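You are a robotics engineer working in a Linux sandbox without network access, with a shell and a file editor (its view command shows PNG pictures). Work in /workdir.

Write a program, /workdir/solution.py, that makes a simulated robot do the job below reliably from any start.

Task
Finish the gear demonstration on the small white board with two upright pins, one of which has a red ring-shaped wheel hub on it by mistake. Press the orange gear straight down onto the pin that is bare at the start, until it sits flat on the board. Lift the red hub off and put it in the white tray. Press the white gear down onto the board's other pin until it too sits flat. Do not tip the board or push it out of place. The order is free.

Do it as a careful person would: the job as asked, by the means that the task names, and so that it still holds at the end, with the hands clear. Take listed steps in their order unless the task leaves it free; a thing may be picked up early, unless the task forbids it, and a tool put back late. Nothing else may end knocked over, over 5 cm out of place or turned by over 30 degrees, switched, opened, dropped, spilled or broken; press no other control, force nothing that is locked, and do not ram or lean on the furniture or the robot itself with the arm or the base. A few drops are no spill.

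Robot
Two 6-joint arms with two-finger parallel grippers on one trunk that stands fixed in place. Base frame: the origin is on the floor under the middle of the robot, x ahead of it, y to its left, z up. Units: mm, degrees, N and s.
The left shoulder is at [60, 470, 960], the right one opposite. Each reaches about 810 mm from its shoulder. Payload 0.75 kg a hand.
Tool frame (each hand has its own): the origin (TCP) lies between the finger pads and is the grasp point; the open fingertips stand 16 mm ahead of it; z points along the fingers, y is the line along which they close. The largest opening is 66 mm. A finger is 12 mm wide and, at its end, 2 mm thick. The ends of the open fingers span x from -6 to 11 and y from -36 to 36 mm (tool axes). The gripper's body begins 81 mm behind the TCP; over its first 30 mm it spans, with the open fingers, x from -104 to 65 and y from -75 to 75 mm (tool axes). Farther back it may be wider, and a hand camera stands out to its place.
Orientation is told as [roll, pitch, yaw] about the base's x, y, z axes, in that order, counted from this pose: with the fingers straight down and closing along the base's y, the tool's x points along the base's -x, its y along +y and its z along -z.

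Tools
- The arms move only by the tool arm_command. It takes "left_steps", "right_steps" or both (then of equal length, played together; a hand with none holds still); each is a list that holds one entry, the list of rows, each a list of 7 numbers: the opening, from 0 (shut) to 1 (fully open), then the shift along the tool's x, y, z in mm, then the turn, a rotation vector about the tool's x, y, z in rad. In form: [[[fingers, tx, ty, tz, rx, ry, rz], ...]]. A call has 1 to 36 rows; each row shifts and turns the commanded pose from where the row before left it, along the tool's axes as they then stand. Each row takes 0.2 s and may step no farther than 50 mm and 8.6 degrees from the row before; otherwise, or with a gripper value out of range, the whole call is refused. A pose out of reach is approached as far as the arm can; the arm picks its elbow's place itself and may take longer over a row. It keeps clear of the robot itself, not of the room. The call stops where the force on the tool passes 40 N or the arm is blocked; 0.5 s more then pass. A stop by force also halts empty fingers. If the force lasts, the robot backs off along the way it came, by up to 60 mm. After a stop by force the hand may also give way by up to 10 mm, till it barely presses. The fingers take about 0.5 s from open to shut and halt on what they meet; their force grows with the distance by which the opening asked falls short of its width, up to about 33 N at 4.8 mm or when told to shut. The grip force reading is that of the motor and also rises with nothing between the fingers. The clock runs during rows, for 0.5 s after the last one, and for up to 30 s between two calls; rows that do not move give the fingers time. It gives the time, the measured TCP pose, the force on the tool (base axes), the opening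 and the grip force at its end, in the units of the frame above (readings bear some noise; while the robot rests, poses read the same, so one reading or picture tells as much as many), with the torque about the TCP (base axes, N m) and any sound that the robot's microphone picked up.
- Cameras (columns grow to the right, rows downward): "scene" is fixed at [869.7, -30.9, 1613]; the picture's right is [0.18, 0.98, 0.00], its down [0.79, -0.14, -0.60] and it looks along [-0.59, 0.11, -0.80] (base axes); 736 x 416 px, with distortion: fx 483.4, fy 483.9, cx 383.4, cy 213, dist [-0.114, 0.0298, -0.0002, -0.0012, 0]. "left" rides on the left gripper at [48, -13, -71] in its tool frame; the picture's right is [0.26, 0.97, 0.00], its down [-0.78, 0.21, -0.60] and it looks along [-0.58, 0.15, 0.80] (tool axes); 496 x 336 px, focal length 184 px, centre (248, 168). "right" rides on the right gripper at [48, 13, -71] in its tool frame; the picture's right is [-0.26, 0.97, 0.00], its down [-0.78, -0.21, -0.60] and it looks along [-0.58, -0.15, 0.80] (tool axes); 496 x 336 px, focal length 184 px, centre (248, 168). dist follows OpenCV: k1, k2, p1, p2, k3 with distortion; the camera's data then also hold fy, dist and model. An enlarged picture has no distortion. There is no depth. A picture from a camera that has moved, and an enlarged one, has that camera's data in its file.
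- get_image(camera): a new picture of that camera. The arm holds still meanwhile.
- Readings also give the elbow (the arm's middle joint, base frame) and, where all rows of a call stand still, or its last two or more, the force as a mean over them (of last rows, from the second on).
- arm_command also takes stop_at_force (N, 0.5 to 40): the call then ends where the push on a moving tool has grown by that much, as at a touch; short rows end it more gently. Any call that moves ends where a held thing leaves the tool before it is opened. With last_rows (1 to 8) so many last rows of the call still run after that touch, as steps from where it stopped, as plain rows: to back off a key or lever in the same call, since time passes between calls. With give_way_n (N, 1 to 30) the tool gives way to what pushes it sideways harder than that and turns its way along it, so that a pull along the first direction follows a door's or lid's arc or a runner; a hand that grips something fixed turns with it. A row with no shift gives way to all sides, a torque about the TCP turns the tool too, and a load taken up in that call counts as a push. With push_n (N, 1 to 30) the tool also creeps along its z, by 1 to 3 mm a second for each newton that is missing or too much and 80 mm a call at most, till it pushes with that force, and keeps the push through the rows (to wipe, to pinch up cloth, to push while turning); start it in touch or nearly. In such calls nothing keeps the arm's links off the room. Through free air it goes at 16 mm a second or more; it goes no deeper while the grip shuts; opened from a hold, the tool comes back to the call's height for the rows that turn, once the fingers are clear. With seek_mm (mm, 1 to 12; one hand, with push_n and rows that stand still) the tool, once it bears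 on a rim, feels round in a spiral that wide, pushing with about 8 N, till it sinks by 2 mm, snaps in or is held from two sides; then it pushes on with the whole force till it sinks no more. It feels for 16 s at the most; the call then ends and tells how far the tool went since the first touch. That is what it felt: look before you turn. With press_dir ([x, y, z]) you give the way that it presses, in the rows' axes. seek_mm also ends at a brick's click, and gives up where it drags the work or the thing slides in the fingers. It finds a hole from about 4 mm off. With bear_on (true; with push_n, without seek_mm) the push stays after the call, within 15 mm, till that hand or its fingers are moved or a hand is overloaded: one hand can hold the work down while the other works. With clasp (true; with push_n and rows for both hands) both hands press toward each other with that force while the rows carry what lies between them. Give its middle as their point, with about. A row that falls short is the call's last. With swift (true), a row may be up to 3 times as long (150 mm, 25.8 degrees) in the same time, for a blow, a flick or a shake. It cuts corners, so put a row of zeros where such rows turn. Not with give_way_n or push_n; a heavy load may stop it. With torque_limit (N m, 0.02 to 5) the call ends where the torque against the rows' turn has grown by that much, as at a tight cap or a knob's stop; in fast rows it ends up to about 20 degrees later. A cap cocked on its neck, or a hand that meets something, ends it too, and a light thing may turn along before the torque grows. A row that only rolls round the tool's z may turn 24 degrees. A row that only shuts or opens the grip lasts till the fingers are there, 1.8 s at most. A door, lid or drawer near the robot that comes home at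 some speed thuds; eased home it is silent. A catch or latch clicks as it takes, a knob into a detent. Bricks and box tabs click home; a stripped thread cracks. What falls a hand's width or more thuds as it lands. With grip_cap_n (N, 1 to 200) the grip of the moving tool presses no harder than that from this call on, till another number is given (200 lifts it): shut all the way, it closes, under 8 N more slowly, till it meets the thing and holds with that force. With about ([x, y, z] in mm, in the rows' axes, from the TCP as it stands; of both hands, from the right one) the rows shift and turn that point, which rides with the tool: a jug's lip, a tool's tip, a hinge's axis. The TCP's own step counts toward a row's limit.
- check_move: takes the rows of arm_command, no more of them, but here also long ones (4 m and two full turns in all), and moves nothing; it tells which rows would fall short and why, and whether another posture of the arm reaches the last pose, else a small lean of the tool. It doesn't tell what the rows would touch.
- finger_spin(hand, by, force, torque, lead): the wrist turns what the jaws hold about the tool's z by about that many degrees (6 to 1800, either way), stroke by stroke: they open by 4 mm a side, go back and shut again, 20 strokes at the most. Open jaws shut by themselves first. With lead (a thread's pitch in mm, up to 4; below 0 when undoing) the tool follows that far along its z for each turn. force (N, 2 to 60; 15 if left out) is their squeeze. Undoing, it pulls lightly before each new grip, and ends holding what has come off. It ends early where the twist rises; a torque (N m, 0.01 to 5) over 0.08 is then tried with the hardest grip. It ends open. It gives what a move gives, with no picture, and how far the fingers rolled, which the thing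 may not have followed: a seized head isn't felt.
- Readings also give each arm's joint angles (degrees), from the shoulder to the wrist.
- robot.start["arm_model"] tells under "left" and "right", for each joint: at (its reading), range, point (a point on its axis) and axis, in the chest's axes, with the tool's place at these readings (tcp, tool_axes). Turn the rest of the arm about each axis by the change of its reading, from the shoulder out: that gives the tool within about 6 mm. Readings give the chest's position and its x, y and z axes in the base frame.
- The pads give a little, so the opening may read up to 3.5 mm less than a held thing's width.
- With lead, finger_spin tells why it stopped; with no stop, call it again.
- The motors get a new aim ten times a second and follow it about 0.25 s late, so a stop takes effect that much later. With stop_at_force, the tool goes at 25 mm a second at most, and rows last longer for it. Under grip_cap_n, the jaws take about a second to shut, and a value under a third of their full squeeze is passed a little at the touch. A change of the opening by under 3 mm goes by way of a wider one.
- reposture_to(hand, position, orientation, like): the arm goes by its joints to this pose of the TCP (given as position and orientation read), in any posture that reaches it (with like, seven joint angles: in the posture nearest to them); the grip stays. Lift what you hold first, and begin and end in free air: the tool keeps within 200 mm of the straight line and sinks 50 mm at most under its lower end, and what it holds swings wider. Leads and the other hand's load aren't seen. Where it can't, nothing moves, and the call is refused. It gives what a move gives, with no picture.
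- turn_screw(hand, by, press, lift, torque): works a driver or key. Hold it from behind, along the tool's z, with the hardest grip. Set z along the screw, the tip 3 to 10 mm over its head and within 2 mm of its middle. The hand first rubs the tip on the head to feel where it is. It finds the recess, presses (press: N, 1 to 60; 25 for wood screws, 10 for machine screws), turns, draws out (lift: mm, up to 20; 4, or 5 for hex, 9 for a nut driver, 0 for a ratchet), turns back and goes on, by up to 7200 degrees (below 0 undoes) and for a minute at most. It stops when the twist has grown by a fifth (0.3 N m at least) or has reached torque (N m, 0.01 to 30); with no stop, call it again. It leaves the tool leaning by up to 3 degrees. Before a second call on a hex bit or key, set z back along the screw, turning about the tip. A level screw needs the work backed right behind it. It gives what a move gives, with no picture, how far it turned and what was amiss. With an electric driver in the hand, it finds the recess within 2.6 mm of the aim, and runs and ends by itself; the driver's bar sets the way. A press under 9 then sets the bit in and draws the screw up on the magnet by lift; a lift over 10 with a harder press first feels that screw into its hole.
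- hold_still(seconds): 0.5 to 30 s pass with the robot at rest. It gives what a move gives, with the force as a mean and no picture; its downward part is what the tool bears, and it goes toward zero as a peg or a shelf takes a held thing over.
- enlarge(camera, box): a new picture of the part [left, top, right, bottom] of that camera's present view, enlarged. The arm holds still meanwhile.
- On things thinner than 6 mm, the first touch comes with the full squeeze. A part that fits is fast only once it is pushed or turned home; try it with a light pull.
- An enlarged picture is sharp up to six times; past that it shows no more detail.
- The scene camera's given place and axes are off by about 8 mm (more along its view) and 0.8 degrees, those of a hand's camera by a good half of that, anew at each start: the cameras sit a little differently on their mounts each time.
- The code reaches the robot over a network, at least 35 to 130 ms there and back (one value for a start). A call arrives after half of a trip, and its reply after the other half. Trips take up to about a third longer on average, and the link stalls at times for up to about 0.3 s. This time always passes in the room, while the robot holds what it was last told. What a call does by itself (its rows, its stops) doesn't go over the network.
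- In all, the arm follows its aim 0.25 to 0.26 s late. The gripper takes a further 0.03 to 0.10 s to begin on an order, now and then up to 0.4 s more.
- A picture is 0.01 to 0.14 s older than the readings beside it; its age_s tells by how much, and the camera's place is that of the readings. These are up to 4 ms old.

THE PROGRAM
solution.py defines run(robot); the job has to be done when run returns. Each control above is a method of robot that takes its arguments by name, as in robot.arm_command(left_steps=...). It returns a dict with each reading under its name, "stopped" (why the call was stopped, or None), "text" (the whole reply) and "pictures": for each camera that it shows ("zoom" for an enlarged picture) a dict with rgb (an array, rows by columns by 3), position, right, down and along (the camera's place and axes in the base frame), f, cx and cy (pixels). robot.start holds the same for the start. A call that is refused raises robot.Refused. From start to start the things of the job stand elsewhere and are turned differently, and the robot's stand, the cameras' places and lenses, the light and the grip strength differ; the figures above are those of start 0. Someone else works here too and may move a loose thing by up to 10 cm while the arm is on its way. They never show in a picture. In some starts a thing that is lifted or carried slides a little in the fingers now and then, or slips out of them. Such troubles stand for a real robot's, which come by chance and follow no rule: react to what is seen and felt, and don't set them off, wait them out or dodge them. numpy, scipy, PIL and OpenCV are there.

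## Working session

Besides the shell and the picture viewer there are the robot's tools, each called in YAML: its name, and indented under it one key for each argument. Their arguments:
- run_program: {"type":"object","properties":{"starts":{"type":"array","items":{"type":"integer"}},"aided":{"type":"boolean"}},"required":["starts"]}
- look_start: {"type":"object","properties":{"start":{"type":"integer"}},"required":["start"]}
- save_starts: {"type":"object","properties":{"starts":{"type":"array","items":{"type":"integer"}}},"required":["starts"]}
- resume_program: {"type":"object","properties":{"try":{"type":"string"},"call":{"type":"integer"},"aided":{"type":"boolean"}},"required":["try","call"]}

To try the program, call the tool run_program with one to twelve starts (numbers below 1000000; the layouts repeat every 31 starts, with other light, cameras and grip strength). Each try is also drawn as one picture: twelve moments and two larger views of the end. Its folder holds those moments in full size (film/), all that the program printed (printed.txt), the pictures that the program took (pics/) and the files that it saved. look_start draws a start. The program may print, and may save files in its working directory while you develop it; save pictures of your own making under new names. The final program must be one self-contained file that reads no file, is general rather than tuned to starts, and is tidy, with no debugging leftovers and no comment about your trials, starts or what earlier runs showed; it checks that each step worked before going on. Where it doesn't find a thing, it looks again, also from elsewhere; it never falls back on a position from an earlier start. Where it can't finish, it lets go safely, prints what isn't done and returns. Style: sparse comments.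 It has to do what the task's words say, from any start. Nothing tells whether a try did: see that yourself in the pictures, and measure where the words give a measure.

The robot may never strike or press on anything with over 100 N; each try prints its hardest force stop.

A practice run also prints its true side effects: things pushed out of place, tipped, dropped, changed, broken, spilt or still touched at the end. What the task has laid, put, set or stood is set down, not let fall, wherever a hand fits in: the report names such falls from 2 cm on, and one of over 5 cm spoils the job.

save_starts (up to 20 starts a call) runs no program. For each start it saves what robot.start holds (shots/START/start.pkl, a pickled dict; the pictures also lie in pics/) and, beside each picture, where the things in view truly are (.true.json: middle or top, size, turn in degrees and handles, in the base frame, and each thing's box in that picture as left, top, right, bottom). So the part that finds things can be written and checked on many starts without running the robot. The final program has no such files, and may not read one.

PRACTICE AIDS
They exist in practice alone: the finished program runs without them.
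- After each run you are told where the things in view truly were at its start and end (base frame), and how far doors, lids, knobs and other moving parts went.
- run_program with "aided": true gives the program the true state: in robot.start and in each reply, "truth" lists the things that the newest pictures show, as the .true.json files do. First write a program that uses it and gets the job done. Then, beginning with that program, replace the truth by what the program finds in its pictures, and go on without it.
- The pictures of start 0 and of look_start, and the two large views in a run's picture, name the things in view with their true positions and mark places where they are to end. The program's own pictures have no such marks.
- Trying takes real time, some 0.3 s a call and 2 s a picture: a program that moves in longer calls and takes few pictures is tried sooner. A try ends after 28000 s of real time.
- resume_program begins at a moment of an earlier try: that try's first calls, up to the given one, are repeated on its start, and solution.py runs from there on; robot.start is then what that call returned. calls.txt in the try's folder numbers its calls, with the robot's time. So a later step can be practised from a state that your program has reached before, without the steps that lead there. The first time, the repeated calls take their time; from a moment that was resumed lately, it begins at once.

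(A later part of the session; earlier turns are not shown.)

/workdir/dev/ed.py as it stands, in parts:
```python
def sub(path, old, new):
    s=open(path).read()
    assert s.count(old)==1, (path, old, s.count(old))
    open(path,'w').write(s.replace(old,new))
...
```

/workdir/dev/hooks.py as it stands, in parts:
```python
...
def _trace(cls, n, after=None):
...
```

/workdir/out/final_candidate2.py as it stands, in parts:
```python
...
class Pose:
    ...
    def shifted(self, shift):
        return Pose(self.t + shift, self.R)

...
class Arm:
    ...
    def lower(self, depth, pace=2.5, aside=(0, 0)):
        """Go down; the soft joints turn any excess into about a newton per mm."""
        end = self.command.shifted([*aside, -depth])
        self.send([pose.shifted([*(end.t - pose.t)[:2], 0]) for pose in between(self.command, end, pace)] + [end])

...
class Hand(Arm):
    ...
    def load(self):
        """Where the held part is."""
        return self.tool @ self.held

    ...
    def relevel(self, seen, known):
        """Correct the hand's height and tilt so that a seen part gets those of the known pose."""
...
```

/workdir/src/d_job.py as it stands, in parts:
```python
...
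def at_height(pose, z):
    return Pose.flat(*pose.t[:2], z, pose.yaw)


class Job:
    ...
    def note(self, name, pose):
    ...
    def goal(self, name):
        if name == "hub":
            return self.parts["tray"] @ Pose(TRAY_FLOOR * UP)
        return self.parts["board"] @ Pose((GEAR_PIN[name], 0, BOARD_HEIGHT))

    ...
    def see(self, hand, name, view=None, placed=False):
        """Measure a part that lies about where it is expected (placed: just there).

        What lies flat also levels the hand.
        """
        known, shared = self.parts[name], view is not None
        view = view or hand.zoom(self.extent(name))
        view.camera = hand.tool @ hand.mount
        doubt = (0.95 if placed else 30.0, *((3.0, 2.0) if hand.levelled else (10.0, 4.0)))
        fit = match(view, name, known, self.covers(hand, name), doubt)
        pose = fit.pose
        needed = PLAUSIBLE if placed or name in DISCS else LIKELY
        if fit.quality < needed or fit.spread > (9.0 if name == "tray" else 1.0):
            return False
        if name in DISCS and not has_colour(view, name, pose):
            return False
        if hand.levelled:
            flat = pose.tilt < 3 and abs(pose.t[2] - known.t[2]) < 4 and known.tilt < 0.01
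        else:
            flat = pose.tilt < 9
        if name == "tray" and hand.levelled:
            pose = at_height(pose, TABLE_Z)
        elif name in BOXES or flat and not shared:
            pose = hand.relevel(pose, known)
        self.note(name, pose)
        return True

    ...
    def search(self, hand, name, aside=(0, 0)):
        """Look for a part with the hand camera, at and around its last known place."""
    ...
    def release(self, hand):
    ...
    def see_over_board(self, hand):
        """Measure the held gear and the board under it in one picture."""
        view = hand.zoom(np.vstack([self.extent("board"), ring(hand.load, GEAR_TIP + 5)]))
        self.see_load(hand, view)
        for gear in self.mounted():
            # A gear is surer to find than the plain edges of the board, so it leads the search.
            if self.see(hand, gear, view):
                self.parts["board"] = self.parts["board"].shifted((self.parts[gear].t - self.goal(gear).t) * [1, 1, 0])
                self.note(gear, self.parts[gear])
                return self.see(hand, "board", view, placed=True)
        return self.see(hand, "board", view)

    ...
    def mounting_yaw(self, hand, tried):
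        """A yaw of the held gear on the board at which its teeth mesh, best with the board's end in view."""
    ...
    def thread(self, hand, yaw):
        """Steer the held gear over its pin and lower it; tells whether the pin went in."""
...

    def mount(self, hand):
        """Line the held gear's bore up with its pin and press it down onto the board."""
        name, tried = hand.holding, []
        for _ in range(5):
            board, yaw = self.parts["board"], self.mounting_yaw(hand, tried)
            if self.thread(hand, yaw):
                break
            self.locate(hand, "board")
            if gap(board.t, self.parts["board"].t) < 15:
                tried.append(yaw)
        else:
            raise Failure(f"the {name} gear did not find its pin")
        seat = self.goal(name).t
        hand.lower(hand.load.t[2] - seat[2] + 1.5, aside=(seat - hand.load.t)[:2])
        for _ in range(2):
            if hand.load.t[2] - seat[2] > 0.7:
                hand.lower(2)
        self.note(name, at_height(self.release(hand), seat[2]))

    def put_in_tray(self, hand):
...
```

```bash
cd /workdir && cat src/a_vision.py
```

```text
"""Finish the gear demonstration: red hub into the tray, both gears onto their pins.

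The arm's readings are some millimetres and degrees off, so every grasp and fit is
steered by the hand camera, by fitting the known outlines of the parts to its pictures.
Lengths are in mm, angles in degrees unless they go through numpy.
"""
from contextlib import suppress
from copy import copy

import cv2
import numpy as np
from scipy.spatial.transform import Rotation

UP = np.array([0.0, 0.0, 1.0])
TABLE_Z = 900.0

TEETH = 16
GEAR_ROOT, GEAR_TIP, GEAR_HEIGHT = 24.8, 31.1, 9.0
BOSS_RADIUS, BOSS_HEIGHT, BORE_RADIUS = 9.0, 13.0, 4.5
HUB_RADIUS, HUB_HOLE, HUB_HEIGHT = 26.0, 12.0, 11.0
BOARD_HALF, BOARD_HEIGHT, EDGE_ROUND = (70.0, 40.0), 8.0, 1.0
PIN_X, PIN_RADIUS, PIN_TOP = (-30.0, 28.0), 3.5, 26.0
TRAY_HALF, TRAY_HEIGHT, TRAY_FLOOR = (85.0, 60.0), 22.0, 3.0
TIP_CORNER = np.array([8.5, 0.0, 16.0])

DISCS = {"orange": (GEAR_TIP, GEAR_HEIGHT), "white": (GEAR_TIP, GEAR_HEIGHT), "hub": (HUB_RADIUS, HUB_HEIGHT)}
BOXES = {"board": (BOARD_HALF, BOARD_HEIGHT), "tray": (TRAY_HALF, TRAY_HEIGHT)}


class Failure(Exception):
    """A step could not be done."""


# ---------------------------------------------------------------- geometry

def turn(axis, degrees):
    return Rotation.from_euler(axis, degrees, degrees=True).as_matrix()


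def from_rotvec(vector):
    return Rotation.from_rotvec(vector).as_matrix()


def to_rotvec(matrix):
    return Rotation.from_matrix(matrix).as_rotvec()


def rotation_onto(a, b):
    axis = np.cross(a, b)
    return from_rotvec(axis * np.arctan2(np.linalg.norm(axis), a @ b) / max(np.linalg.norm(axis), 1e-9))


def wrap(angle, period=360.0):
    return (angle + period / 2) % period - period / 2


def heading(vector):
    return float(np.degrees(np.arctan2(vector[1], vector[0])))


def gap(a, b):
    """Horizontal distance."""
    return float(np.hypot(a[0] - b[0], a[1] - b[1]))


class Pose:
    def __init__(self, t=(0, 0, 0), R=np.eye(3)):
        self.t = np.array(t, float)
        self.R = np.array(R, float)

    @classmethod
    def flat(cls, x, y, z=TABLE_Z, yaw=0.0):
        return cls((x, y, z), turn("z", yaw))

    def __matmul__(self, other):
        if isinstance(other, Pose):
            return Pose(self.R @ other.t + self.t, self.R @ other.R)
        return np.asarray(other, float) @ self.R.T + self.t

    def inverse(self):
        return Pose(-self.R.T @ self.t, self.R.T)

    def shifted(self, shift):
        return Pose(self.t + shift, self.R)

    def spun(self, degrees):
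        return Pose(self.t, self.R @ turn("z", degrees))

    @property
    def yaw(self):
        return heading(self.R[:, 0])

    @property
    def tilt(self):
        return float(np.degrees(np.arccos(np.clip(self.R[2, 2], -1, 1))))


# ---------------------------------------------------------------- outlines
# An outline is an array of rows (point, tangent) in the part's own frame, whose origin
# is the middle of its underside. It depends on the eye's place in that frame.

def line(a, b, count, margin=0.1):
    a, b = np.array(a, float), np.array(b, float)
    share = np.linspace(margin, 1 - margin, count)[:, None] if count > 1 else np.array([[0.5]])
    return np.hstack([a + (b - a) * share, np.tile((b - a) / np.linalg.norm(b - a), (count, 1))])


def arc(centre, radius, count, middle=0.0, span=360.0):
    angle = np.radians(middle + span * ((np.arange(count) + 0.5) / count - 0.5))
    c, s, zero = np.cos(angle), np.sin(angle), np.zeros(count)
    return np.hstack([np.array(centre) + radius * np.c_[c, s, zero], np.c_[-s, c, zero]])


def corners(half, z):
    return np.array([[-1, -1, 0], [1, -1, 0], [1, 1, 0], [-1, 1, 0]]) * [*half, 0] + z * UP


def tooth_rim():
    root, tip = np.array([GEAR_ROOT, 3.9, GEAR_HEIGHT]), np.array([GEAR_TIP, 1.7, GEAR_HEIGHT])
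    mirror = np.array([1, -1, 1])
    tooth = np.vstack([line(root * mirror, tip * mirror, 4, 0.25), line(tip * mirror, tip, 2, 0.38),
                       line(tip, root, 4, 0.25),
                       line(root, turn("z", 360 / TEETH) @ (root * mirror), 1)])
    return np.vstack([(tooth.reshape(-1, 3) @ turn("z", k * 360 / TEETH).T).reshape(-1, 6)
                      for k in range(TEETH)])


TOOTH_RIM = tooth_rim()


def gear_outline(eye):
    return np.vstack([TOOTH_RIM, arc(BOSS_HEIGHT * UP, BORE_RADIUS, 20),
                      arc(BOSS_HEIGHT * UP, BOSS_RADIUS, 14, heading(eye), 170)])


def hub_outline(eye):
    return np.vstack([arc(HUB_HEIGHT * UP, HUB_RADIUS, 72), arc(HUB_HEIGHT * UP, HUB_HOLE, 28),
                      arc(0 * UP, HUB_RADIUS, 20, heading(eye), 100)])


def pin_outline(eye, x=0.0):
    foot, top = np.array([x, 0, BOARD_HEIGHT]), np.array([x, 0, PIN_TOP])
    facing = heading(eye - foot)
    side = turn("z", facing) @ [0, PIN_RADIUS, 0]
    return np.vstack([arc(top, PIN_RADIUS, 12), arc(foot, PIN_RADIUS, 6, facing, 150)]
                     + [line(foot + s * side, top + s * side, 6) for s in (-1, 1)])


def box_outline(eye, half, height, rounding):
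    """The silhouette of a box with rounded edges."""
    core = corners(np.subtract(half, rounding), height - rounding)
    sides = []
    for k in range(4):
        a, b = core[k], core[(k + 1) % 4]
        along = (b - a) / np.linalg.norm(b - a)
        drop = (height - 2 * rounding) * UP * ((eye - a) @ np.cross(along, UP) > rounding)
        outward = np.cross(along, eye - a + drop)
        shift = rounding * outward / np.linalg.norm(outward) - drop
        sides.append(line(a + shift, b + shift, int(half[k % 2]), 0.02))
    return np.vstack(sides)


def board_outline(eye):
    return np.vstack([box_outline(eye, BOARD_HALF, BOARD_HEIGHT, EDGE_ROUND)]
                     + [pin_outline(eye, x) for x in PIN_X])


def tray_outline(eye):
    return box_outline(eye, TRAY_HALF, TRAY_HEIGHT, EDGE_ROUND)


def finger_corners(width, length):
    """For each finger, in the tool's frame: the corners of the wedge that its end makes."""
    for s in (-1, 1):
        near = TIP_CORNER + [0, s * (width - 0.5) / 2, 0]
        far, outer = near - [9.9, 0, 0], near + [0, s * 1.5, 0]
        yield np.array([near, far, outer, far + length * np.array([-0.37, s * 0.1, -1]),
                        outer + length * np.array([0.19, s * 0.48, -1])])


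def finger_outline(width):
    return np.vstack([edge for near, far, outer, far_root, outer_root in finger_corners(width, 19)
                      for edge in (line(near, far, 14), line(far, far_root, 14), line(outer, outer_root, 14, 0.15))])


# ---------------------------------------------------------------- pictures

def ramp(value, low, high):
    return np.clip((value - low) / (high - low), 0, 1)


def picture_pose(picture):
    axes = np.column_stack([picture["right"], picture["down"], picture["along"]])
    return Pose(picture["position"], Rotation.from_matrix(axes).as_matrix())


class View:
    """A picture with its camera. room: each pixel's distance from the dark robot."""

    def __init__(self, picture, camera=None, robot_side=None, fingers=()):
        self.rgb = np.asarray(picture["rgb"]).astype(np.float32)
        self.camera = camera or picture_pose(picture)
        self.focal = np.array([picture["f"], picture.get("fy", picture["f"])], float)
        self.centre = np.array([picture["cx"], picture["cy"]], float) - 0.5
        self.dist = picture.get("dist")
        self.size = np.array(self.rgb.shape[1::-1])
        smooth = cv2.GaussianBlur(self.rgb, (0, 0), 0.8)
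        top = smooth.max(2)
        dark = (top < 0.42 * np.percentile(top, 85)) & (top - smooth.min(2) < 28)
        if robot_side is not None:
            rays = (np.indices(self.size).T - self.centre) / self.focal
            dark &= rays @ robot_side[:2] + robot_side[2] > 0
        dark = cv2.morphologyEx(dark.astype(np.uint8), cv2.MORPH_OPEN, np.ones((3, 3), np.uint8))
        _, labels, stats, _ = cv2.connectedComponentsWithStats(dark)
        free = 1 - dark * (stats[labels, cv2.CC_STAT_AREA] > 2500)
        for finger in fingers:
            cv2.fillConvexPoly(free, cv2.convexHull(self.project(finger).round().astype(np.int32)), 0)
        free[[0, -1]] = free[:, [0, -1]] = 0
        self.room = cv2.distanceTransform(free, cv2.DIST_L2, 3)

    def by_warmth(self):
        """A copy in which white against wood makes a strong edge and a shadow a weak one."""
        view = copy(self)
        red, green, blue = np.moveaxis(np.log(self.rgb + 10), 2, 0)
        view.rgb = np.dstack([200 * (red - blue), 80 * green])
        return view

    def project(self, points):
        local = (points - self.camera.t) @ self.camera.R
        xy = local[..., :2] / np.maximum(local[..., 2:], 1e-3)
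        xy = np.clip(xy, -50, 50)
        if self.dist is not None:
            k1, k2, p1, p2, k3 = self.dist
            x, y = xy[..., 0], xy[..., 1]
            r2 = np.minimum(x * x + y * y, 1.5)
            gain = 1 + r2 * (k1 + r2 * (k2 + r2 * k3))
            xy = np.stack([x * gain + 2 * p1 * x * y + p2 * (r2 + 2 * x * x),
                           y * gain + p1 * (r2 + 2 * y * y) + 2 * p2 * x * y], -1)
        return xy * self.focal + self.centre

    def scale(self, point):
        """Pixels per mm at a point."""
        return self.focal[0] / max((point - self.camera.t) @ self.camera.R[:, 2], 20.0)

    def sample(self, pixels, image=None, mode=cv2.INTER_LINEAR):
        grid = np.atleast_2d(pixels.astype(np.float32))
        grid = grid[None] if grid.ndim == 2 else grid
        values = cv2.remap(self.rgb if image is None else image, grid[..., 0], grid[..., 1], mode)
        return values[0] if pixels.ndim == 2 else values

    def outline(self, shape, pose, covers=(), margin=2.0):
        """Points, pixels and image normals of the part of an outline that can be seen."""
        rows = shape(pose.inverse() @ self.camera.t)
        points = pose @ rows[:, :3]
        pixels = self.project(points)
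        along = self.project(points + 0.1 * rows[:, 3:] @ pose.R.T) - pixels
        along /= np.linalg.norm(along, axis=1, keepdims=True) + 1e-9
        seen = self.sample(pixels, self.room) > margin
        for cover in covers:
            seen &= ~behind(self.camera.t, points, *cover)
        return points[seen], pixels[seen], along[seen, ::-1] * [1, -1]


def behind(eye, points, pose, radius, height):
    """Which points a disc-shaped part hides from the eye."""
    back = pose.inverse()
    eye, points = back @ eye, back @ points
    hidden = np.zeros(len(points), bool)
    for z in np.linspace(0, height, 4):
        share = (z - eye[2]) / (points[:, 2] - eye[2] - 1e-9)
        cross = eye[:2] + share[:, None] * (points[:, :2] - eye[:2])
        hidden |= (share > 0) & (share < 1.001) & (np.linalg.norm(cross, axis=1) < radius)
    return hidden


class Plan:
    """A view redrawn from above at one height, sorted into the colours of the parts."""
    STEP = 3.0

    def __init__(self, view, middle, half, z, covers=()):
        self.view, self.z = view, z
        self.xs = np.arange(-half[0], half[0] + 1, self.STEP) + middle[0]
        self.ys = np.arange(-half[1], half[1] + 1, self.STEP) + middle[1]
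        x, y = np.meshgrid(self.xs, self.ys, indexing="ij")
        self.xy = np.dstack([x, y])
        points = np.dstack([x, y, np.full_like(x, z)])
        pixels = view.project(points)
        self.seen = (view.sample(pixels, view.room) > 1.5).astype(np.float32)
        for cover in covers:
            self.seen *= ~behind(view.camera.t, points.reshape(-1, 3), *cover).reshape(x.shape)
        r, g, b = np.moveaxis(view.sample(pixels) + 4, 2, 0)
        warmth, hue = np.log(r / b), (g - b) / np.maximum(r - b, 1)
        wooden = (self.seen > 0) & (warmth > 0.16) & (warmth < 0.75) & (r > 90)
        if wooden.sum() < 50:
            wooden = np.ones_like(wooden)
        wooden &= r >= np.percentile(r[wooden], 35)
        warmth -= np.median(warmth[wooden])
        light = g / np.median(g[wooden])
        glow = r / np.median(r[wooden])
        self.shade = np.log(g)
        strong = ramp(warmth * np.sqrt(glow), 0.22, 0.45) * ramp(glow, 0.25, 0.4) * self.seen
        self.colour = {
            "white": ramp(-warmth, 0.08, 0.2) * ramp(light, 0.45, 0.7) * self.seen,
            "orange": strong * ramp(hue, 0.22, 0.34) * ramp(-hue, -0.8, -0.7),
            "red": strong * ramp(-hue, -0.28, -0.18)}

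    def mean(self, image, mask, least):
        """Mean of an image under a sliding mask; it tends to a third where too little is seen."""
        mask = (mask / mask.sum()).astype(np.float32)
        total, seen = (cv2.filter2D(a.astype(np.float32), -1, mask, borderType=cv2.BORDER_CONSTANT)
                       for a in (image, self.seen))
        return (total + np.maximum(least - seen, 0) / 3) / np.maximum(seen, least)

    def stencil(self, reach, yaw=0.0):
        steps = np.arange(-int(reach / self.STEP), int(reach / self.STEP) + 1) * self.STEP
        x, y = np.meshgrid(steps, steps, indexing="ij")
        c, s = np.cos(np.radians(yaw)), np.sin(np.radians(yaw))
        return c * x + s * y, c * y - s * x

    def round_score(self, name):
        radius = np.hypot(*self.stencil(44))
        image = self.colour["red" if name == "hub" else name]
        body, ring = ((15, 24), (31, 38)) if name == "hub" else ((7, 26), (36, 43))
        inside, outside = (self.mean(image, (radius >= a) & (radius <= b), 0.6) for a, b in (body, ring))
        return inside - (1.0 if name == "white" else 1.5) * outside

    def tooth_score(self):
        """Finds the white gear on a white ground as well, by the rhythm of its teeth."""
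        x, y = self.stencil(GEAR_TIP + 2)
        radius, phase = np.hypot(x, y), TEETH * np.arctan2(y, x)
        band = (radius > GEAR_ROOT) & (radius < GEAR_TIP + 1)
        detail = (self.shade - cv2.blur(self.shade, (5, 5))).clip(-0.15, 0.15) * cv2.erode(self.seen, np.ones((5, 5)))
        beat = np.hypot(*(cv2.filter2D(detail, -1, wave(phase) * band / band.sum()) for wave in (np.sin, np.cos)))
        return 22 * beat * self.mean(self.colour["white"], radius < GEAR_ROOT, 0.6)

    def box_score(self, name, yaw):
        half = BOARD_HALF if name == "board" else TRAY_HALF
        x, y = self.stencil(np.hypot(*half) + 22, yaw)
        edge = np.maximum(abs(x) - half[0], abs(y) - half[1])
        white = self.colour["white"]
        slack = 4 if name == "board" else 8
        filled = np.maximum(white, self.colour["red"] + self.colour["orange"]).clip(0, 1)
        return (0.5 * self.mean(filled, edge < 0, 0.5) + 0.5 * self.mean(white, (edge < 0) & (edge > -10), 0.5)
                - self.mean(white, (edge > slack) & (edge < slack + 10), 0.5))

    def candidates(self, name, count=5):
        """The likeliest places of a part, best first, as (score, x, y, yaw)."""
        if name in ("board", "tray"):
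            yaws = np.arange(-90, 90, 10.0)
            scores = np.array([self.box_score(name, yaw) for yaw in yaws])
            score, yaw = scores.max(0), yaws[scores.argmax(0)]
        else:
            score = self.tooth_score() if name == "teeth" else self.round_score(name)
            yaw = np.zeros_like(score)
        found = []
        for _ in range(count):
            at = np.unravel_index(score.argmax(), score.shape)
            distance = np.linalg.norm(self.xy - self.xy[at], axis=2)
            peak = (distance < 12) & (score > score[at] - 0.03)
            found.append((float(score[at]), *self.xy[peak].mean(0), float(yaw[at])))
            score = np.where(distance < 40, -1, score)
        return found


# ---------------------------------------------------------------- fitting

class Fit:
    """quality: the share of the outline that lies on edges; spread: how far off the place may be."""

    def __init__(self, pose, quality=0.0, spread=np.inf, contrast=0.0):
        self.pose, self.quality, self.spread, self.contrast = pose, quality, spread, contrast

    def __lt__(self, other):
        return self.quality * self.contrast < other.quality * other.contrast


def find_edges(view, pixels, normals, reach):
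    """Offset along each normal of the likeliest edge, its strength, and whether it runs the right way."""
    steps = np.arange(-reach - 1, reach + 1.01, 0.5)
    rays = pixels[:, None] + steps[None, :, None] * normals[:, None]
    sideways = (normals[:, ::-1] * [1, -1])[:, None]
    strips = [view.sample(rays + k * sideways, mode=cv2.INTER_CUBIC) for k in (-1, 0, 1)]
    profile = sum(strips) / 3
    slope = np.linalg.norm(profile[:, 2:] - profile[:, :-2], axis=2)
    slope *= view.sample(rays[:, 1:-1], view.room) > 2
    left, mid, right, steps = slope[:, :-2], slope[:, 1:-1], slope[:, 2:], steps[2:-2]
    peaks = mid * (mid >= left) * (mid >= right) * (left > 0) * (right > 0)
    best = (np.sqrt(peaks) * np.exp(-0.7 * (steps / reach) ** 2)).argmax(1)
    at = np.arange(len(pixels)), best
    fine = 0.25 * (right[at] - left[at]) / np.maximum(2 * mid[at] - left[at] - right[at], 1e-6)
    slant = np.linalg.norm((strips[2] - strips[0])[:, 2:-2][at], axis=1) / 2
    return steps[best] + np.clip(fine, -0.5, 0.5), peaks[at], slant < 0.55 * peaks[at]


def refine(view, shape, pose, prior, slack, reach, covers=()):
    """Fit an outline to the edges within reach. slack: likely (xy, z, tilt, yaw) distance from the prior."""
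    stiffness = np.diag(1 / np.r_[slack[0], slack[0], slack[1], np.radians([slack[2], *slack[2:]])] ** 2)
    for reach in [*(reach * 0.7 ** np.arange(np.log(0.4 / reach) / np.log(0.7))), 0.4]:
        width = max(1.5, reach * view.scale(pose.t))
        points, pixels, normals = view.outline(shape, pose, covers, 3.5)
        if len(points) < 12:
            return Fit(pose)
        misses, strengths, aligned = find_edges(view, pixels, normals, width)
        pull = np.stack([((view.project(points + 0.05 * axis) - pixels) * normals).sum(1) / 0.05
                         for axis in np.eye(3)], 1)
        rows = np.hstack([pull, np.cross(points - pose.t, pull)])
        drift = np.r_[pose.t - prior.t, to_rotvec(pose.R @ prior.R.T)]
        step = np.zeros(6)
        for round_ in range(6):
            scale = width * max(0.7 - 0.15 * round_, 0.25)
            weight = ramp(strengths, 2, 10) / (1 + ((misses - rows @ step) / scale) ** 2) ** 2
            normal = (rows.T * weight) @ rows + stiffness
            step = np.linalg.solve(normal, (rows.T * weight) @ misses - stiffness @ drift)
        pose = Pose(pose.t + step[:3], from_rotvec(step[3:]) @ pose.R)
    good = aligned & (strengths > max(3, 0.1 * np.percentile(strengths, 75)))
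    good &= abs(misses - rows @ step) < max(0.6, 0.4 * width)
    sideways = pull @ pose.R[:, :2]
    weakest = (sideways[good] ** 2).sum(0) / ((sideways ** 2).sum(0) + 1e-9)
    spread = np.sqrt(np.diag(np.linalg.inv(normal))[:2].max())
    return Fit(pose, (good.mean() + weakest.min()) / 2, spread, (good * np.sqrt(strengths)).mean())


def best_matches(view, shape, poses, radius, grain=0.7, covers=(), count=6):
    """Slide each pose across the picture; the places where its outline lies best on edges."""
    scale = view.scale(poses[0].t)
    pace = max(1.0, grain * scale)
    smooth = cv2.GaussianBlur(view.rgb, (0, 0), pace)
    gx, gy = (cv2.Sobel(smooth, cv2.CV_32F, dx, 1 - dx) * pace / 8 for dx in (1, 0))
    energy = (gx * gx + gy * gy).sum(2)
    weight = (view.room > 2 * pace + 1) / ((energy + 1e-6) * (1 + 3.0 / np.sqrt(energy + 1e-6)))
    field = np.dstack([(gx * gx - gy * gy).sum(2) * weight, 2 * (gx * gy).sum(2) * weight]).astype(np.float32)
    steps = np.arange(-np.ceil(radius * scale / pace), np.ceil(radius * scale / pace) + 1) * pace
    shifts = np.stack(np.meshgrid(steps, steps), -1).reshape(-1, 2).astype(np.float32)
    found = []
    for pose in poses:
        _, pixels, normals = view.outline(shape, pose, covers, -1)
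        pixels, normals = pixels[::2].astype(np.float32), normals[::2].astype(np.float32)
        if len(pixels) < 8:
            continue
        doubled = np.c_[normals[:, 0] ** 2 - normals[:, 1] ** 2, 2 * normals[:, 0] * normals[:, 1]]
        score = view.sample(shifts[:, None] + pixels, field).reshape(len(shifts), -1) @ doubled.ravel()
        best = score.argmax()
        shift = view.camera.R[:, :2] @ shifts[best] / view.scale(pose.t)
        found.append((score[best] / len(pixels), pose.shifted(shift)))
    return [pose for _, pose in sorted(found, key=lambda item: -item[0])[:count]]


def variants(view, guess, spins, depth, tilt, tilt_step):
    """Poses around a guess: spun, nearer or farther along the line of sight, and tilted."""
    ray = guess.t - view.camera.t
    steps = np.arange(-(tilt // tilt_step), tilt // tilt_step + 1) * tilt_step
    tilts = [from_rotvec(np.radians([x, y, 0])) for x in steps for y in steps if np.hypot(x, y) <= 1.1 * tilt]
    return [Pose(guess.t + ray * share, lean @ guess.R).spun(spin) for spin in spins for lean in tilts
            for share in np.linspace(-depth, depth, 2 * int(depth / 0.04) + 1)]


def match(view, name, guess, covers=(), doubt=(30.0, 3.0, 2.0)):
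    """The pose of a part near a guess, searching ever wider. doubt: in place, height and tilt."""
    shape, spins, radius, grain = KINDS[name]
    view = view.by_warmth() if name in BOXES else view
    slack = (*doubt, 30.0)
    best = max(refine(view, shape, guess, guess, slack, reach, covers) for reach in (grain, 3 * grain))
    searches = [(1.0 if name in BOXES else SURE, slack, grain, (0, 0, 4.0)),
                (SURE, slack, grain, (0.04 * (1 + (doubt[1] > 5)), 2 * doubt[2], 4.0))]
    if name in DISCS:
        searches.append((LIKELY, (30.0, 15.0, 30.0, 30.0), 2 * grain, (0.07, 36.0, 12.0)))
    for enough, wider, pace, spans in searches:
        if best.quality > enough:
            break
        slack = wider
        for start in best_matches(view, shape, variants(view, guess, spins, *spans), radius, pace, covers):
            best = max(best, refine(view, shape, start, guess, slack, 3 * grain, covers))
    return max(best, refine(view, shape, best.pose, guess, slack, 6 * grain, covers))


def has_colour(view, name, pose):
    """Tell the white gear from the coloured discs."""
    pixels = view.project(pose @ arc(GEAR_HEIGHT * UP, 18, 24)[:, :3])
    red, _, blue = view.sample(pixels)[view.sample(pixels, view.room) > 1].T
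    return 2 * ((red > 1.7 * blue) == (name != "white")).sum() > len(red)


SURE, LIKELY, PLAUSIBLE = 0.8, 0.66, 0.5
GEAR = (gear_outline, np.arange(-3, 3) * 60 / TEETH, 14.0, 0.7)
KINDS = {"orange": GEAR, "white": GEAR, "hub": (hub_outline, [0], 14.0, 0.7),
         "board": (board_outline, np.arange(-12, 13, 3), 25.0, 1.5),
         "tray": (tray_outline, np.arange(-12, 13, 3), 25.0, 2.0)}
```

```bash
cd /workdir && cat dev/hooks.py dev/t_317.py dev/ed.py dev/rep.py dev/miss.py; cat build.sh; ls; ls tries 2>/dev/null | tail -30
```

```text
# ================= dev hooks
import pickle, os, time as _time, traceback
np.set_printoptions(precision=2, suppress=True, linewidth=200)
LOG = []
_n = [0]
_T = [0.0]
_out = []
def say(*a):
    _out.append(f'{_T[0]:6.1f} ' + ' '.join(map(str, a)))
def P(pose):
    return f"{np.round(pose.t,2)} yaw {pose.yaw:.1f} tilt {pose.tilt:.2f}"
def dump(view, shape, pose, tag, covers=()):
    img = cv2.resize(np.clip(view.rgb, 0, 255).astype(np.uint8)[..., ::-1], None, fx=2, fy=2)
    for sh, po in zip(shape, pose) if isinstance(shape, list) else [(shape, pose)]:
        for u in view.outline(sh, po, covers)[1]:
            cv2.circle(img, tuple(int(round((c + .5) * 2 * 4 - 2)) for c in u), 5, (0, 160, 0), -1, cv2.LINE_AA, 2)
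    _n[0] += 1
    cv2.putText(img, f'{_n[0]} {tag}', (5, 34), 0, 1.2, (255, 0, 255), 2)
    cv2.imwrite(f'fit{_n[0]:03d}.jpg', img, [cv2.IMWRITE_JPEG_QUALITY, 80])
_match = match
def match(view, name, guess, covers=(), doubt=(30.0, 3.0, 2.0)):
    t = _time.process_time()
    f = _match(view, name, guess, covers, doubt)
    t = _time.process_time() - t
    dump(view, KINDS[name][0], f.pose, f'{name} {f.quality:.2f}', covers)
    MATCHES.append(dict(n=_n[0], view=getattr(view, 'index', None), name=name, guess=(guess.t, guess.R), covers=[(c[0].t, c[0].R, c[1], c[2]) for c in covers], doubt=doubt, fit=(f.pose.t, f.pose.R), q=f.quality))
    say(f'  #{_n[0]} {name} q {f.quality:.2f} s {f.spread:.2f}', P(f.pose), 'd', np.round(f.pose.t - guess.t, 1), f'{t:.1f}s')
    return f
MATCHES = []
_take = Arm.take
def take(self, reply):
    _T[0] = reply['time']; _take(self, reply); self.force = np.array(reply[self.side + '_wrist_force'])
Arm.take = take
_send = Arm.send
def send(self, commands):
    try:
        _send(self, commands)
    finally:
        say(f'     {self.side[0]} n{len(commands)} tool', np.round(self.tool.t, 1), 'cmd-read', np.round(self.command.t - self.read.t, 1), 'F', self.force, 'w', self.width)
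Arm.send = send
LAGS = []
_follow = Arm.follow
def follow(self, path, free=True):
    _follow(self, path, free)
    if free: LAGS.append((self.side, self.joints.copy(), self.solve(self.command, self.joints) - self.joints, self.play.copy(), path[-1] - self.joints))
Arm.follow = follow
def _wrapmove(n):
    f = getattr(Arm, n)
    def g(self, *t, **o):
        f(self, *t, **o)
        _out[-1] += f' {n} err {np.round(self.tool.t - t[-1].t, 2)} {np.round(np.degrees(to_rotvec(self.tool.R @ t[-1].R.T)), 1)}'
    setattr(Arm, n, g)
_wrapmove('move'); _wrapmove('settle')
_view = Hand.view
def view(self, picture):
    v = _view(self, picture)
    v.index = len(LOG)
    LOG.append(dict(pic=picture, cam=(v.camera.t, v.camera.R), tool=(self.tool.t, self.tool.R), side=self.side, width=self.width))
    return v
Hand.view = view
def _fmt(x):
    return x.side if isinstance(x, Arm) else P(x) if isinstance(x, Pose) else x if isinstance(x, (str, int, float, list, bool)) else ''
def _trace(cls, n, after=None):
    f = getattr(cls, n)
    def g(self, *a, **k):
        if not after: say(n.upper(), *[_fmt(x) for x in a])
        try:
            r = f(self, *a, **k)
        except Failure as e:
            say('!! FAIL in', n, e); raise
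        if after: say(*after(self, r, *a))
        return r
    setattr(cls, n, g)
for _x in 'bring locate pick set_down mount put_in_tray let_go release check overview thread review search'.split(): _trace(Job, _x)
_trace(Hand, 'calibrate', lambda s, r: ('calibrate', s.side, s.calibrated, s.mount.t - s.given_mount.t))
_trace(Job, 'spot', lambda s, r, plan, name: ('  spot', name, r, P(s.parts[name]) if r else '', np.round([c[0] for c in plan.candidates(name)], 2)))
_trace(Job, 'see_over_board', lambda s, r, h: ('  OVER', 'board', r, 'load-goal', (s.goal(h.holding).inverse() @ h.load).t, f'tilt {h.load.tilt:.2f} held', h.held.t, f'rise {h.rise:.1f}', np.degrees(to_rotvec(h.level))))
_trace(Job, 'in_place', lambda s, r, name: ('  in_place', name, r, P(s.goal(name).inverse() @ s.parts[name])))
def save_log():
    pickle.dump(dict(views=LOG, matches=MATCHES, lags=LAGS), open('log.pkl', 'wb'))
    open('trace.txt', 'w').write('\n'.join(_out) + '\n')
_last = {}
def truth(reply):
    T = reply.get('truth') or []
    T = T.get('things', []) if isinstance(T, dict) else T
    for t in T:
        if t['name'] in ('gear board', 'sorting tray', 'wheel hub', 'bored gear'):
            k = t['name']; v = (*t['centre'], t['yaw'], t.get('tilt'))
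            if k == 'bored gear':
                if v not in _last.setdefault(k, [])[-2:]: _last[k].append(v); say('       TRUE gear', v)
            elif _last.get(k) != v:
                _last[k] = v; say('       TRUE', k, v)
class Spy:
    def __init__(self, r): self.r = r; truth(r.start)
    def __getattr__(self, n):
        f = getattr(self.r, n)
        if n not in ('arm_command', 'get_image', 'enlarge'): return f
        def g(**k):
            reply = f(**k); truth(reply)
            for w in ('thud', 'click', 'slip', 'left the', 'sound'):
                if w in reply.get('text', ''): say('!! TEXT', reply['text'][-300:].replace('\n', ' | ')); break
            return reply
        return g
_run = run
def run(robot):
    robot = Spy(robot)
    try:
        _run(robot)
    except Exception:
        say(traceback.format_exc()); print(traceback.format_exc()[-600:])
    finally:
        save_log()
        print(*[l for l in _out if "!!" in l and "TEXT" not in l][:0], sep='\n')
import json
exec(open('/workdir/dev/off.py').read())
from PIL import Image
np.set_printoptions(precision=1,suppress=True)
import re
def load(run,n):
    f=f'/workdir/runs/{run}/pics/{n:03d}_zoom'
    J=json.load(open(f+'.json')); J['rgb']=np.array(Image.open(f+'.png').convert('RGB')); return J
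run='031_start317'
ns=[int(f[-12:-9]) for f in sorted(glob.glob(f'/workdir/runs/{run}/pics/*zoom.png'))]
ns=[n for n in ns if 126<=n<=152]
print(load(run,152).keys())
w=None;o=None
for n in ns:
    p=load(run,n); cam=picture_pose(p)
    v=View(p,cam,turn('y',0)@[0,1,0.3]*1.0)
    if w is None:
        best=max(raw_match(v,'white',cam@Pose([x,y,z],cam.R.T),(),(30,10,4)) for x in (-10,10) for y in (0,15,30) for z in (85,100))
        w=cam.inverse()@best.pose; continue
    fw=raw_match(v,'white',cam@w,(),(30,10,4)); w=cam.inverse()@fw.pose
    if o is None: o=Pose.flat(*(fw.pose.t+[-58,0,-24]),0)
    fo=raw_match(v,'orange',o,[(fw.pose,32,9)],(30,10,4)); o=fo.pose
    rel=fo.pose.inverse()@fw.pose; d=fo.pose.R@rel.t
    print(n,'cam',cam.t,f'white q{fw.quality:.2f}',w.t,f'orange q{fo.quality:.2f} dist {np.hypot(*rel.t[:2]):.1f} h {rel.t[2]:.1f} tilt {rel.tilt:.1f}',d)
    dump(v,[gear_outline]*2,[fw.pose,fo.pose],str(n))
def sub(path, old, new):
    s=open(path).read()
    assert s.count(old)==1, (path, old, s.count(old))
    open(path,'w').write(s.replace(old,new))
A,B,C,D=['/workdir/src/'+n for n in ('a_vision.py','b_arm.py','c_eye.py','d_job.py')]
import sys,glob,re
for run in sorted(glob.glob('/workdir/runs/'+sys.argv[1]),key=lambda r:int(r.split('start')[1])):
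    if not glob.glob(run+'/trace.txt'): continue
    L=open(run+'/trace.txt').read().split('\n')
    print('==',run[14:],L[-2][:7],'pics',sum('#' in l for l in L))
    phase='';pend=[];out=[];n=0;low=[];slow=0
    for l in L:
        m=re.match(r' *([\d.]+) ([A-Z_]{3,}) ?(.*)',l)
        if m and m[2] in('PICK','MOUNT','SET_DOWN','RELEASE','CHECK','LET_GO','BRING'):
            if n: out.append(f'{phase}:{n}looks'); n=0
            phase=m[2]+'@'+m[1]
            if m[2] in('PICK',): out.append('['+m[3].replace('left','L').replace('right','R')+']')
            if m[2]=='LET_GO': out.append(phase)
        if 'OVER' in l and 'OVERV' not in l: n+=1
        if 'OVER' in l and 'False' in l: out.append('OVERFALSE@'+l.split()[0])
        if 'TRUE gear board' in l: out.append(phase.split('@')[0][:4]+l.split('board')[1].replace('.0','').replace(' ','').replace('913,','')+'@'+l.split()[0])
        if '!!' in l or 'Error' in l: out.append(l.strip()[:120])
        if ' spot ' in l and float(l.split()[0])>8: out.append('spot@'+l.split()[0]+l.split()[2])
        m=re.search(r'#(\d+) (\w+) q ([\d.]+).* ([\d.]+)s$',l)
        if m:
            slow+=float(m[4])
            if float(m[3])<0.76: low.append(f'#{m[1]}{m[2][0]}{m[3]}')
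    print('  ',' '.join(out)); print('   low',' '.join(low[:25]),f'cpu {slow:.0f}')
import re,glob,sys,numpy as np
def vec(s): return np.array(s.split(),float)
for d in sorted(sum([glob.glob('runs/'+a) for a in sys.argv[1:]],[])):
    try: L=[l for l in open(d+'/trace.txt') if '  #' not in l and 'TRUE' not in l]
    except: continue
    out=[];inm=False
    for i,l in enumerate(L):
        if 'MOUNT' in l: inm=True; out.append('|')
        if 'RELEASE' in l: inm=False
        if inm and 'OVER board True' in l and ' tool ' in L[i+1] and ' err ' not in L[i+1]:
            lg=vec(re.search(r'load-goal \[(.*?)\]',l)[1])
            p=[x for x in L[:i] if ' tool ' in x][-1]
            a=vec(re.search(r'tool \[(.*?)\]',p)[1]); b=vec(re.search(r'tool \[(.*?)\]',L[i+1])[1])
            side=re.search(r' ([lr]) n',p)[1]
            r=a[:2]-[60,470 if side=='l' else -470]; R=np.linalg.norm(r); r/=R; t=np.array([-r[1],r[0]])
            j=i+1
            while ' tool ' in L[j] and ' err ' not in L[j]: j+=1
            ok='RELEASE' in L[j]
            dr=(b-a)[:2]+lg[:2]
            out.append(f"{'ok' if ok else 'XX'} {side}{R:.0f} h{lg[2]-18:.1f} land {dr@r:.1f},{dr@t:.1f};")
    print(d[5:],*out)
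#!/bin/bash
# usage: build.sh [dev files...]
cd /workdir; cat src/*.py "$@" > solution.py; python -m py_compile solution.py && wc -l solution.py
__pycache__
build.sh
dev
out
pics
runs
shots
solution.py
src
src_v1
src_v2
src_v3
src_v4
src_v5
start0
```

```bash
cd /workdir && ls runs | cut -d_ -f1 | uniq -c | tail -8; python - <<'E'
import glob,re,numpy as np
np.set_printoptions(precision=2,suppress=True)
for d in sorted(glob.glob('runs/029*')):
    L=open(d+'/trace.txt').read().split('\n')
    inm=False;T=[];Z=[];Q=[]
    for i,l in enumerate(L):
        if 'MOUNT' in l: inm=True
        if 'RELEASE' in l: inm=False
        m=re.search(r'#\d+ orange q ([\d.]+) s [\d.]+ \[(.*?)\] yaw \S+ tilt (\S+)',l)
        if inm and m and 'white' in L[i-1]:
            Q.append(float(m[1]));Z.append(float(m[2].split()[2])-908);T.append(float(m[3]))
    print(d[5:],'tilt',np.array(T),'dz',np.array(Z),'q',min(Q) if Q else '')
E
```

```text
     10 027
      3 028
     10 029
     12 030
      9 031
      1 032
      1 033
      1 034
029_start104 tilt [1.12 0.53] dz [-1.21 -0.32] q 0.9
029_start113 tilt [0.76 0.79 1.05 1.03] dz [-1.2  -1.33 -1.11 -1.24] q 0.86
029_start119 tilt [0.16 0.14] dz [-0.09 -0.89] q 0.97
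029_start125 tilt [0.08 0.48 0.51] dz [-0.98 -0.6   0.96] q 0.88
029_start211 tilt [0.2  0.51] dz [-1.13 -1.05] q 0.9
029_start215 tilt [0.06 0.07 0.18 0.23 0.26 0.28] dz [-0.52 -0.62 -0.71 -0.38 -0.71 -0.38] q 0.92
029_start216 tilt [0.08 0.15] dz [-0.42 -0.52] q 0.9
029_start217 tilt [0.25 0.13] dz [-0.66 -0.64] q 0.95
029_start221 tilt [0.25 0.09 0.24] dz [-0.32 -0.43 -0.35] q 0.89
029_start35 tilt [0.52 0.19 0.33 0.3 ] dz [-0.29 -0.28 -0.19 -0.54] q 0.88
```

```bash
cd /workdir && sed -n 125,175p runs/031_start317/calls.txt | cut -c1-220
```

```text
125 196.3 s enlarge
126 199.6 s arm_command
127 199.7 s enlarge
128 202.1 s arm_command
129 204.3 s arm_command
130 205.3 s arm_command
131 206.3 s arm_command
132 207.1 s arm_command
133 208.5 s arm_command
134 210.1 s arm_command
135 211.9 s arm_command
136 212.0 s enlarge
137 218.0 s arm_command
138 218.0 s enlarge
139 219.7 s arm_command
140 219.8 s enlarge
141 224.8 s arm_command
142 224.9 s enlarge
143 230.8 s arm_command
144 230.9 s enlarge
145 232.5 s arm_command
146 234.3 s arm_command
147 235.9 s arm_command
148 236.0 s enlarge
149 238.1 s arm_command
150 238.2 s enlarge
151 242.8 s arm_command
152 242.9 s enlarge
153 247.3 s arm_command
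154 247.4 s enlarge
155 250.8 s arm_command
156 250.9 s enlarge
157 254.5 s arm_command
158 254.6 s enlarge
159 256.8 s arm_command
160 258.8 s arm_command
161 259.6 s arm_command
162 261.3 s arm_command
163 262.9 s arm_command
164 264.9 s arm_command
165 265.0 s enlarge
166 268.4 s arm_command
167 268.5 s get_image
```

```bash
cd /workdir && ls -la --time-style=full-iso runs | tail -16; for r in runs/03[234]*; do echo $r; ls $r | head; head -3 $r/calls.txt; cat $r/printed.txt | head -5; done
```

```text
drwxr-xr-x   4 agent agent  4096 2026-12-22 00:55:00.016978593 +0000 030_start308
drwxr-xr-x   4 agent agent  4096 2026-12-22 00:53:34.692975653 +0000 030_start309
drwxr-xr-x   4 agent agent  4096 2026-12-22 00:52:48.412974058 +0000 030_start310
drwxr-xr-x   4 agent agent  4096 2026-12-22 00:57:24.132983560 +0000 030_start311
drwxr-xr-x   4 agent agent  4096 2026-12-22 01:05:58.869001300 +0000 031_start312
drwxr-xr-x   4 agent agent  4096 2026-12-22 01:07:03.213003518 +0000 031_start313
drwxr-xr-x   4 agent agent  4096 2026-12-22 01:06:46.357002937 +0000 031_start314
drwxr-xr-x   4 agent agent  4096 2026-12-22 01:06:31.857002437 +0000 031_start315
drwxr-xr-x   4 agent agent  4096 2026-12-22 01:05:52.601001084 +0000 031_start316
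drwxr-xr-x   4 agent agent  4096 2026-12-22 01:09:14.697008049 +0000 031_start317
drwxr-xr-x   4 agent agent  4096 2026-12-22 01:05:43.321000764 +0000 031_start318
drwxr-xr-x   4 agent agent  4096 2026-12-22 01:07:21.345004143 +0000 031_start319
drwxr-xr-x   4 agent agent  4096 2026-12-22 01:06:00.737001365 +0000 031_start320
drwxr-xr-x   4 agent agent  4096 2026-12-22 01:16:17.641022626 +0000 032_start317
drwxr-xr-x   4 agent agent  4096 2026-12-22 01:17:08.113024365 +0000 033_start317
drwxr-xr-x   4 agent agent  4096 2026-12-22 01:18:08.325026440 +0000 034_start317
runs/032_start317
calls.txt
film
film.png
pics
printed.txt
solution.py
1 2.2 s arm_command
2 4.6 s arm_command
3 4.7 s get_image
[507.7, 67.9, 950.0] [-8.7, -27.0, -14.7] [-13.9, 13.4, -2.9] 47.9
[('bored gear', [451.0, 67.0, 912.0], 0), ('first gear pin', [452.0, 68.0, 908.0], None), ('bored gear', [510.0, 71.0, 933.0], 8), ('second gear pin', [510.0, 65.0, 908.0], None), ('gear board', [482.0, 67.0, 913.0], 0)]
runs/033_start317
calls.txt
film
film.png
pics
printed.txt
solution.py
1 2.2 s arm_command
2 4.6 s arm_command
3 4.7 s get_image
[508.3, 66.4, 947.6] [-8.9, -27.3, -14.6] [3.4, -1.7, 6.2] 48.0
[('bored gear', [451.0, 67.0, 912.0], 0), ('first gear pin', [452.0, 68.0, 908.0], None), ('bored gear', [511.0, 69.0, 930.0], 8), ('second gear pin', [510.0, 65.0, 908.0], None), ('gear board', [482.0, 67.0, 913.0], 0)]
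runs/034_start317
calls.txt
film
film.png
pics
printed.txt
solution.py
1 2.2 s arm_command
2 4.6 s arm_command
3 4.7 s get_image
[510.8, 62.5, 946.6] [-10.6, -29.5, -13.7] [8.8, -6.6, 20.2] 48.0
[('bored gear', [454.0, 65.0, 912.0], 0), ('first gear pin', [455.0, 65.0, 908.0], None), ('bored gear', [514.0, 66.0, 930.0], 10), ('second gear pin', [513.0, 62.0, 908.0], None), ('gear board', [485.0, 64.0, 913.0], 0)]
```

```bash
cd /workdir && cp -r src src_v6 && python - <<'E'
exec(open('/workdir/dev/ed.py').read())
sub(D,'''        doubt = (0.95 if placed else 30.0, *((3.0, 2.0) if hand.levelled else (10.0, 4.0)))
''','''        doubt = (0.95, 1.5, 0.7) if placed else (30.0, 3.0, 2.0) if hand.levelled else (30.0, 10.0, 4.0)
''')
sub(D,'''            if self.see(hand, gear, view):
                self.parts["board"] = self.parts["board"].shifted((self.parts[gear].t - self.goal(gear).t) * [1, 1, 0])
                self.note(gear, self.parts[gear])
                return''','''            if self.see(hand, gear, view):
                pose = hand.relevel(self.parts[gear], self.goal(gear))
                self.parts["board"] = self.parts["board"].shifted(pose.t - self.goal(gear).t)
                self.note(gear, pose)
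                return''')
sub(D,'''    def mount(self, hand):
        """Line the held gear's bore up with its pin and press it down onto the board."""
        name, tried = hand.holding, []
        for _ in range(5):
            board, yaw = self.parts["board"], self.mounting_yaw(hand, tried)
            if self.thread(hand, yaw):
                break
''','''    def press_home(self, hand):
        """Press the threaded gear down; tells whether it got to the board."""
        seat = self.goal(hand.holding).t
        hand.lower(hand.load.t[2] - seat[2] + 1.5, aside=(seat - hand.load.t)[:2])
        for _ in range(2):
            if hand.load.t[2] - seat[2] > 0.7:
                hand.lower(2)
        return hand.load.t[2] - seat[2] < 5

    def mount(self, hand):
        """Line the held gear's bore up with its pin and press it down onto the board."""
        name, tried = hand.holding, []
        for _ in range(5):
            board, yaw = self.parts["board"], self.mounting_yaw(hand, tried)
            if self.thread(hand, yaw) and self.press_home(hand):
                break
''')
sub(D,'''        seat = self.goal(name).t
        hand.lower(hand.load.t[2] - seat[2] + 1.5, aside=(seat - hand.load.t)[:2])
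        for _ in range(2):
            if hand.load.t[2] - seat[2] > 0.7:
                hand.lower(2)
        self.note(name, at_height(self.release(hand), seat[2]))
''','''        self.note(name, at_height(self.release(hand), self.goal(name).t[2]))
''')
E
cat >> dev/hooks.py <<'E'
_trace(Job, 'press_home', lambda s, r, h: ('  PRESSED', r, h.load.t - s.goal(h.holding).t))
E
./build.sh dev/hooks.py; grep -n "def locate" -A3 src/d_job.py | head; grep -h -B3 RELEASE runs/029_start215/trace.txt | cut -c1-200
```

```text
1446 solution.py
232:    def locate(self, hand, name):
233-        """Find a part: where it was, else anywhere in the scene camera's view, else from around its place."""
234-        last = self.parts[name]
235-        if self.search(hand, name):
  52.6   OVER board True load-goal [ 0.04  0.79 20.59] tilt 0.43 held [ 6.28  0.41 20.66] rise 1.1 [ 2.85 -0.51 -0.94]
  55.3      l n5 tool [492.6 120.9 943.9] cmd-read [ 1.1 -1.9  8.4] F [ 2.6 -3.2  5.3] w 48.0
  57.4      l n8 tool [491.9 121.1 929.1] cmd-read [ 1.5 -2.1  7.2] F [ 4.7 -1.3  9. ] w 48.0
  57.4 RELEASE left
--
  79.6      l n7 tool [441.5  11.1 928.9] cmd-read [ 1.4 -3.2  9.8] F [ 3.4 -3.6  6.8] w 50.5 move err [ 0.87  1.84 -0.76] [ 0.2 -0.1  0. ]
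  81.0      l n4 tool [442.3  10.1 924.2] cmd-read [ 0.6 -2.2  8.3] F [  9.3 -11.2  13.3] w 50.5
  82.1      l n3 tool [442.9   9.2 923.8] cmd-read [-0.  -1.3  5.7] F [ 10.9 -12.   15.3] w 50.7
  82.1 RELEASE left
--
 113.1      r n7 tool [ 510.9 -121.3  931.2] cmd-read [1.3 0.7 7.5] F [1.6 1.3 5.8] w 50.7 move err [ 0.   -0.5  -1.27] [ 0.2 -0.1  0.2]
 114.4      r n4 tool [ 511.  -121.4  925.9] cmd-read [1.2 0.8 7.1] F [-5.  -2.8  3.3] w 50.7
 115.6      r n3 tool [ 511.2 -121.3  925.9] cmd-read [1.  0.7 4.1] F [ 1.2  1.1 10.9] w 50.7
 115.6 RELEASE right
--
 162.3   OVER board True load-goal [ 0.42  0.71 18.99] tilt 0.04 held [ 6.11  0.33 21.38] rise 0.8 [ 2.75 -0.49 -1.28]
 164.9      l n4 tool [548.5 120.1 944.3] cmd-read [ 0.7 -3.5 11.7] F [ 6.3 -2.9  7. ] w 48.8
 167.1      l n8 tool [548.8 118.5 929.9] cmd-read [ 1.  -2.6 10.3] F [ 4.1 -2.4  7. ] w 48.8
 167.1 RELEASE left
```

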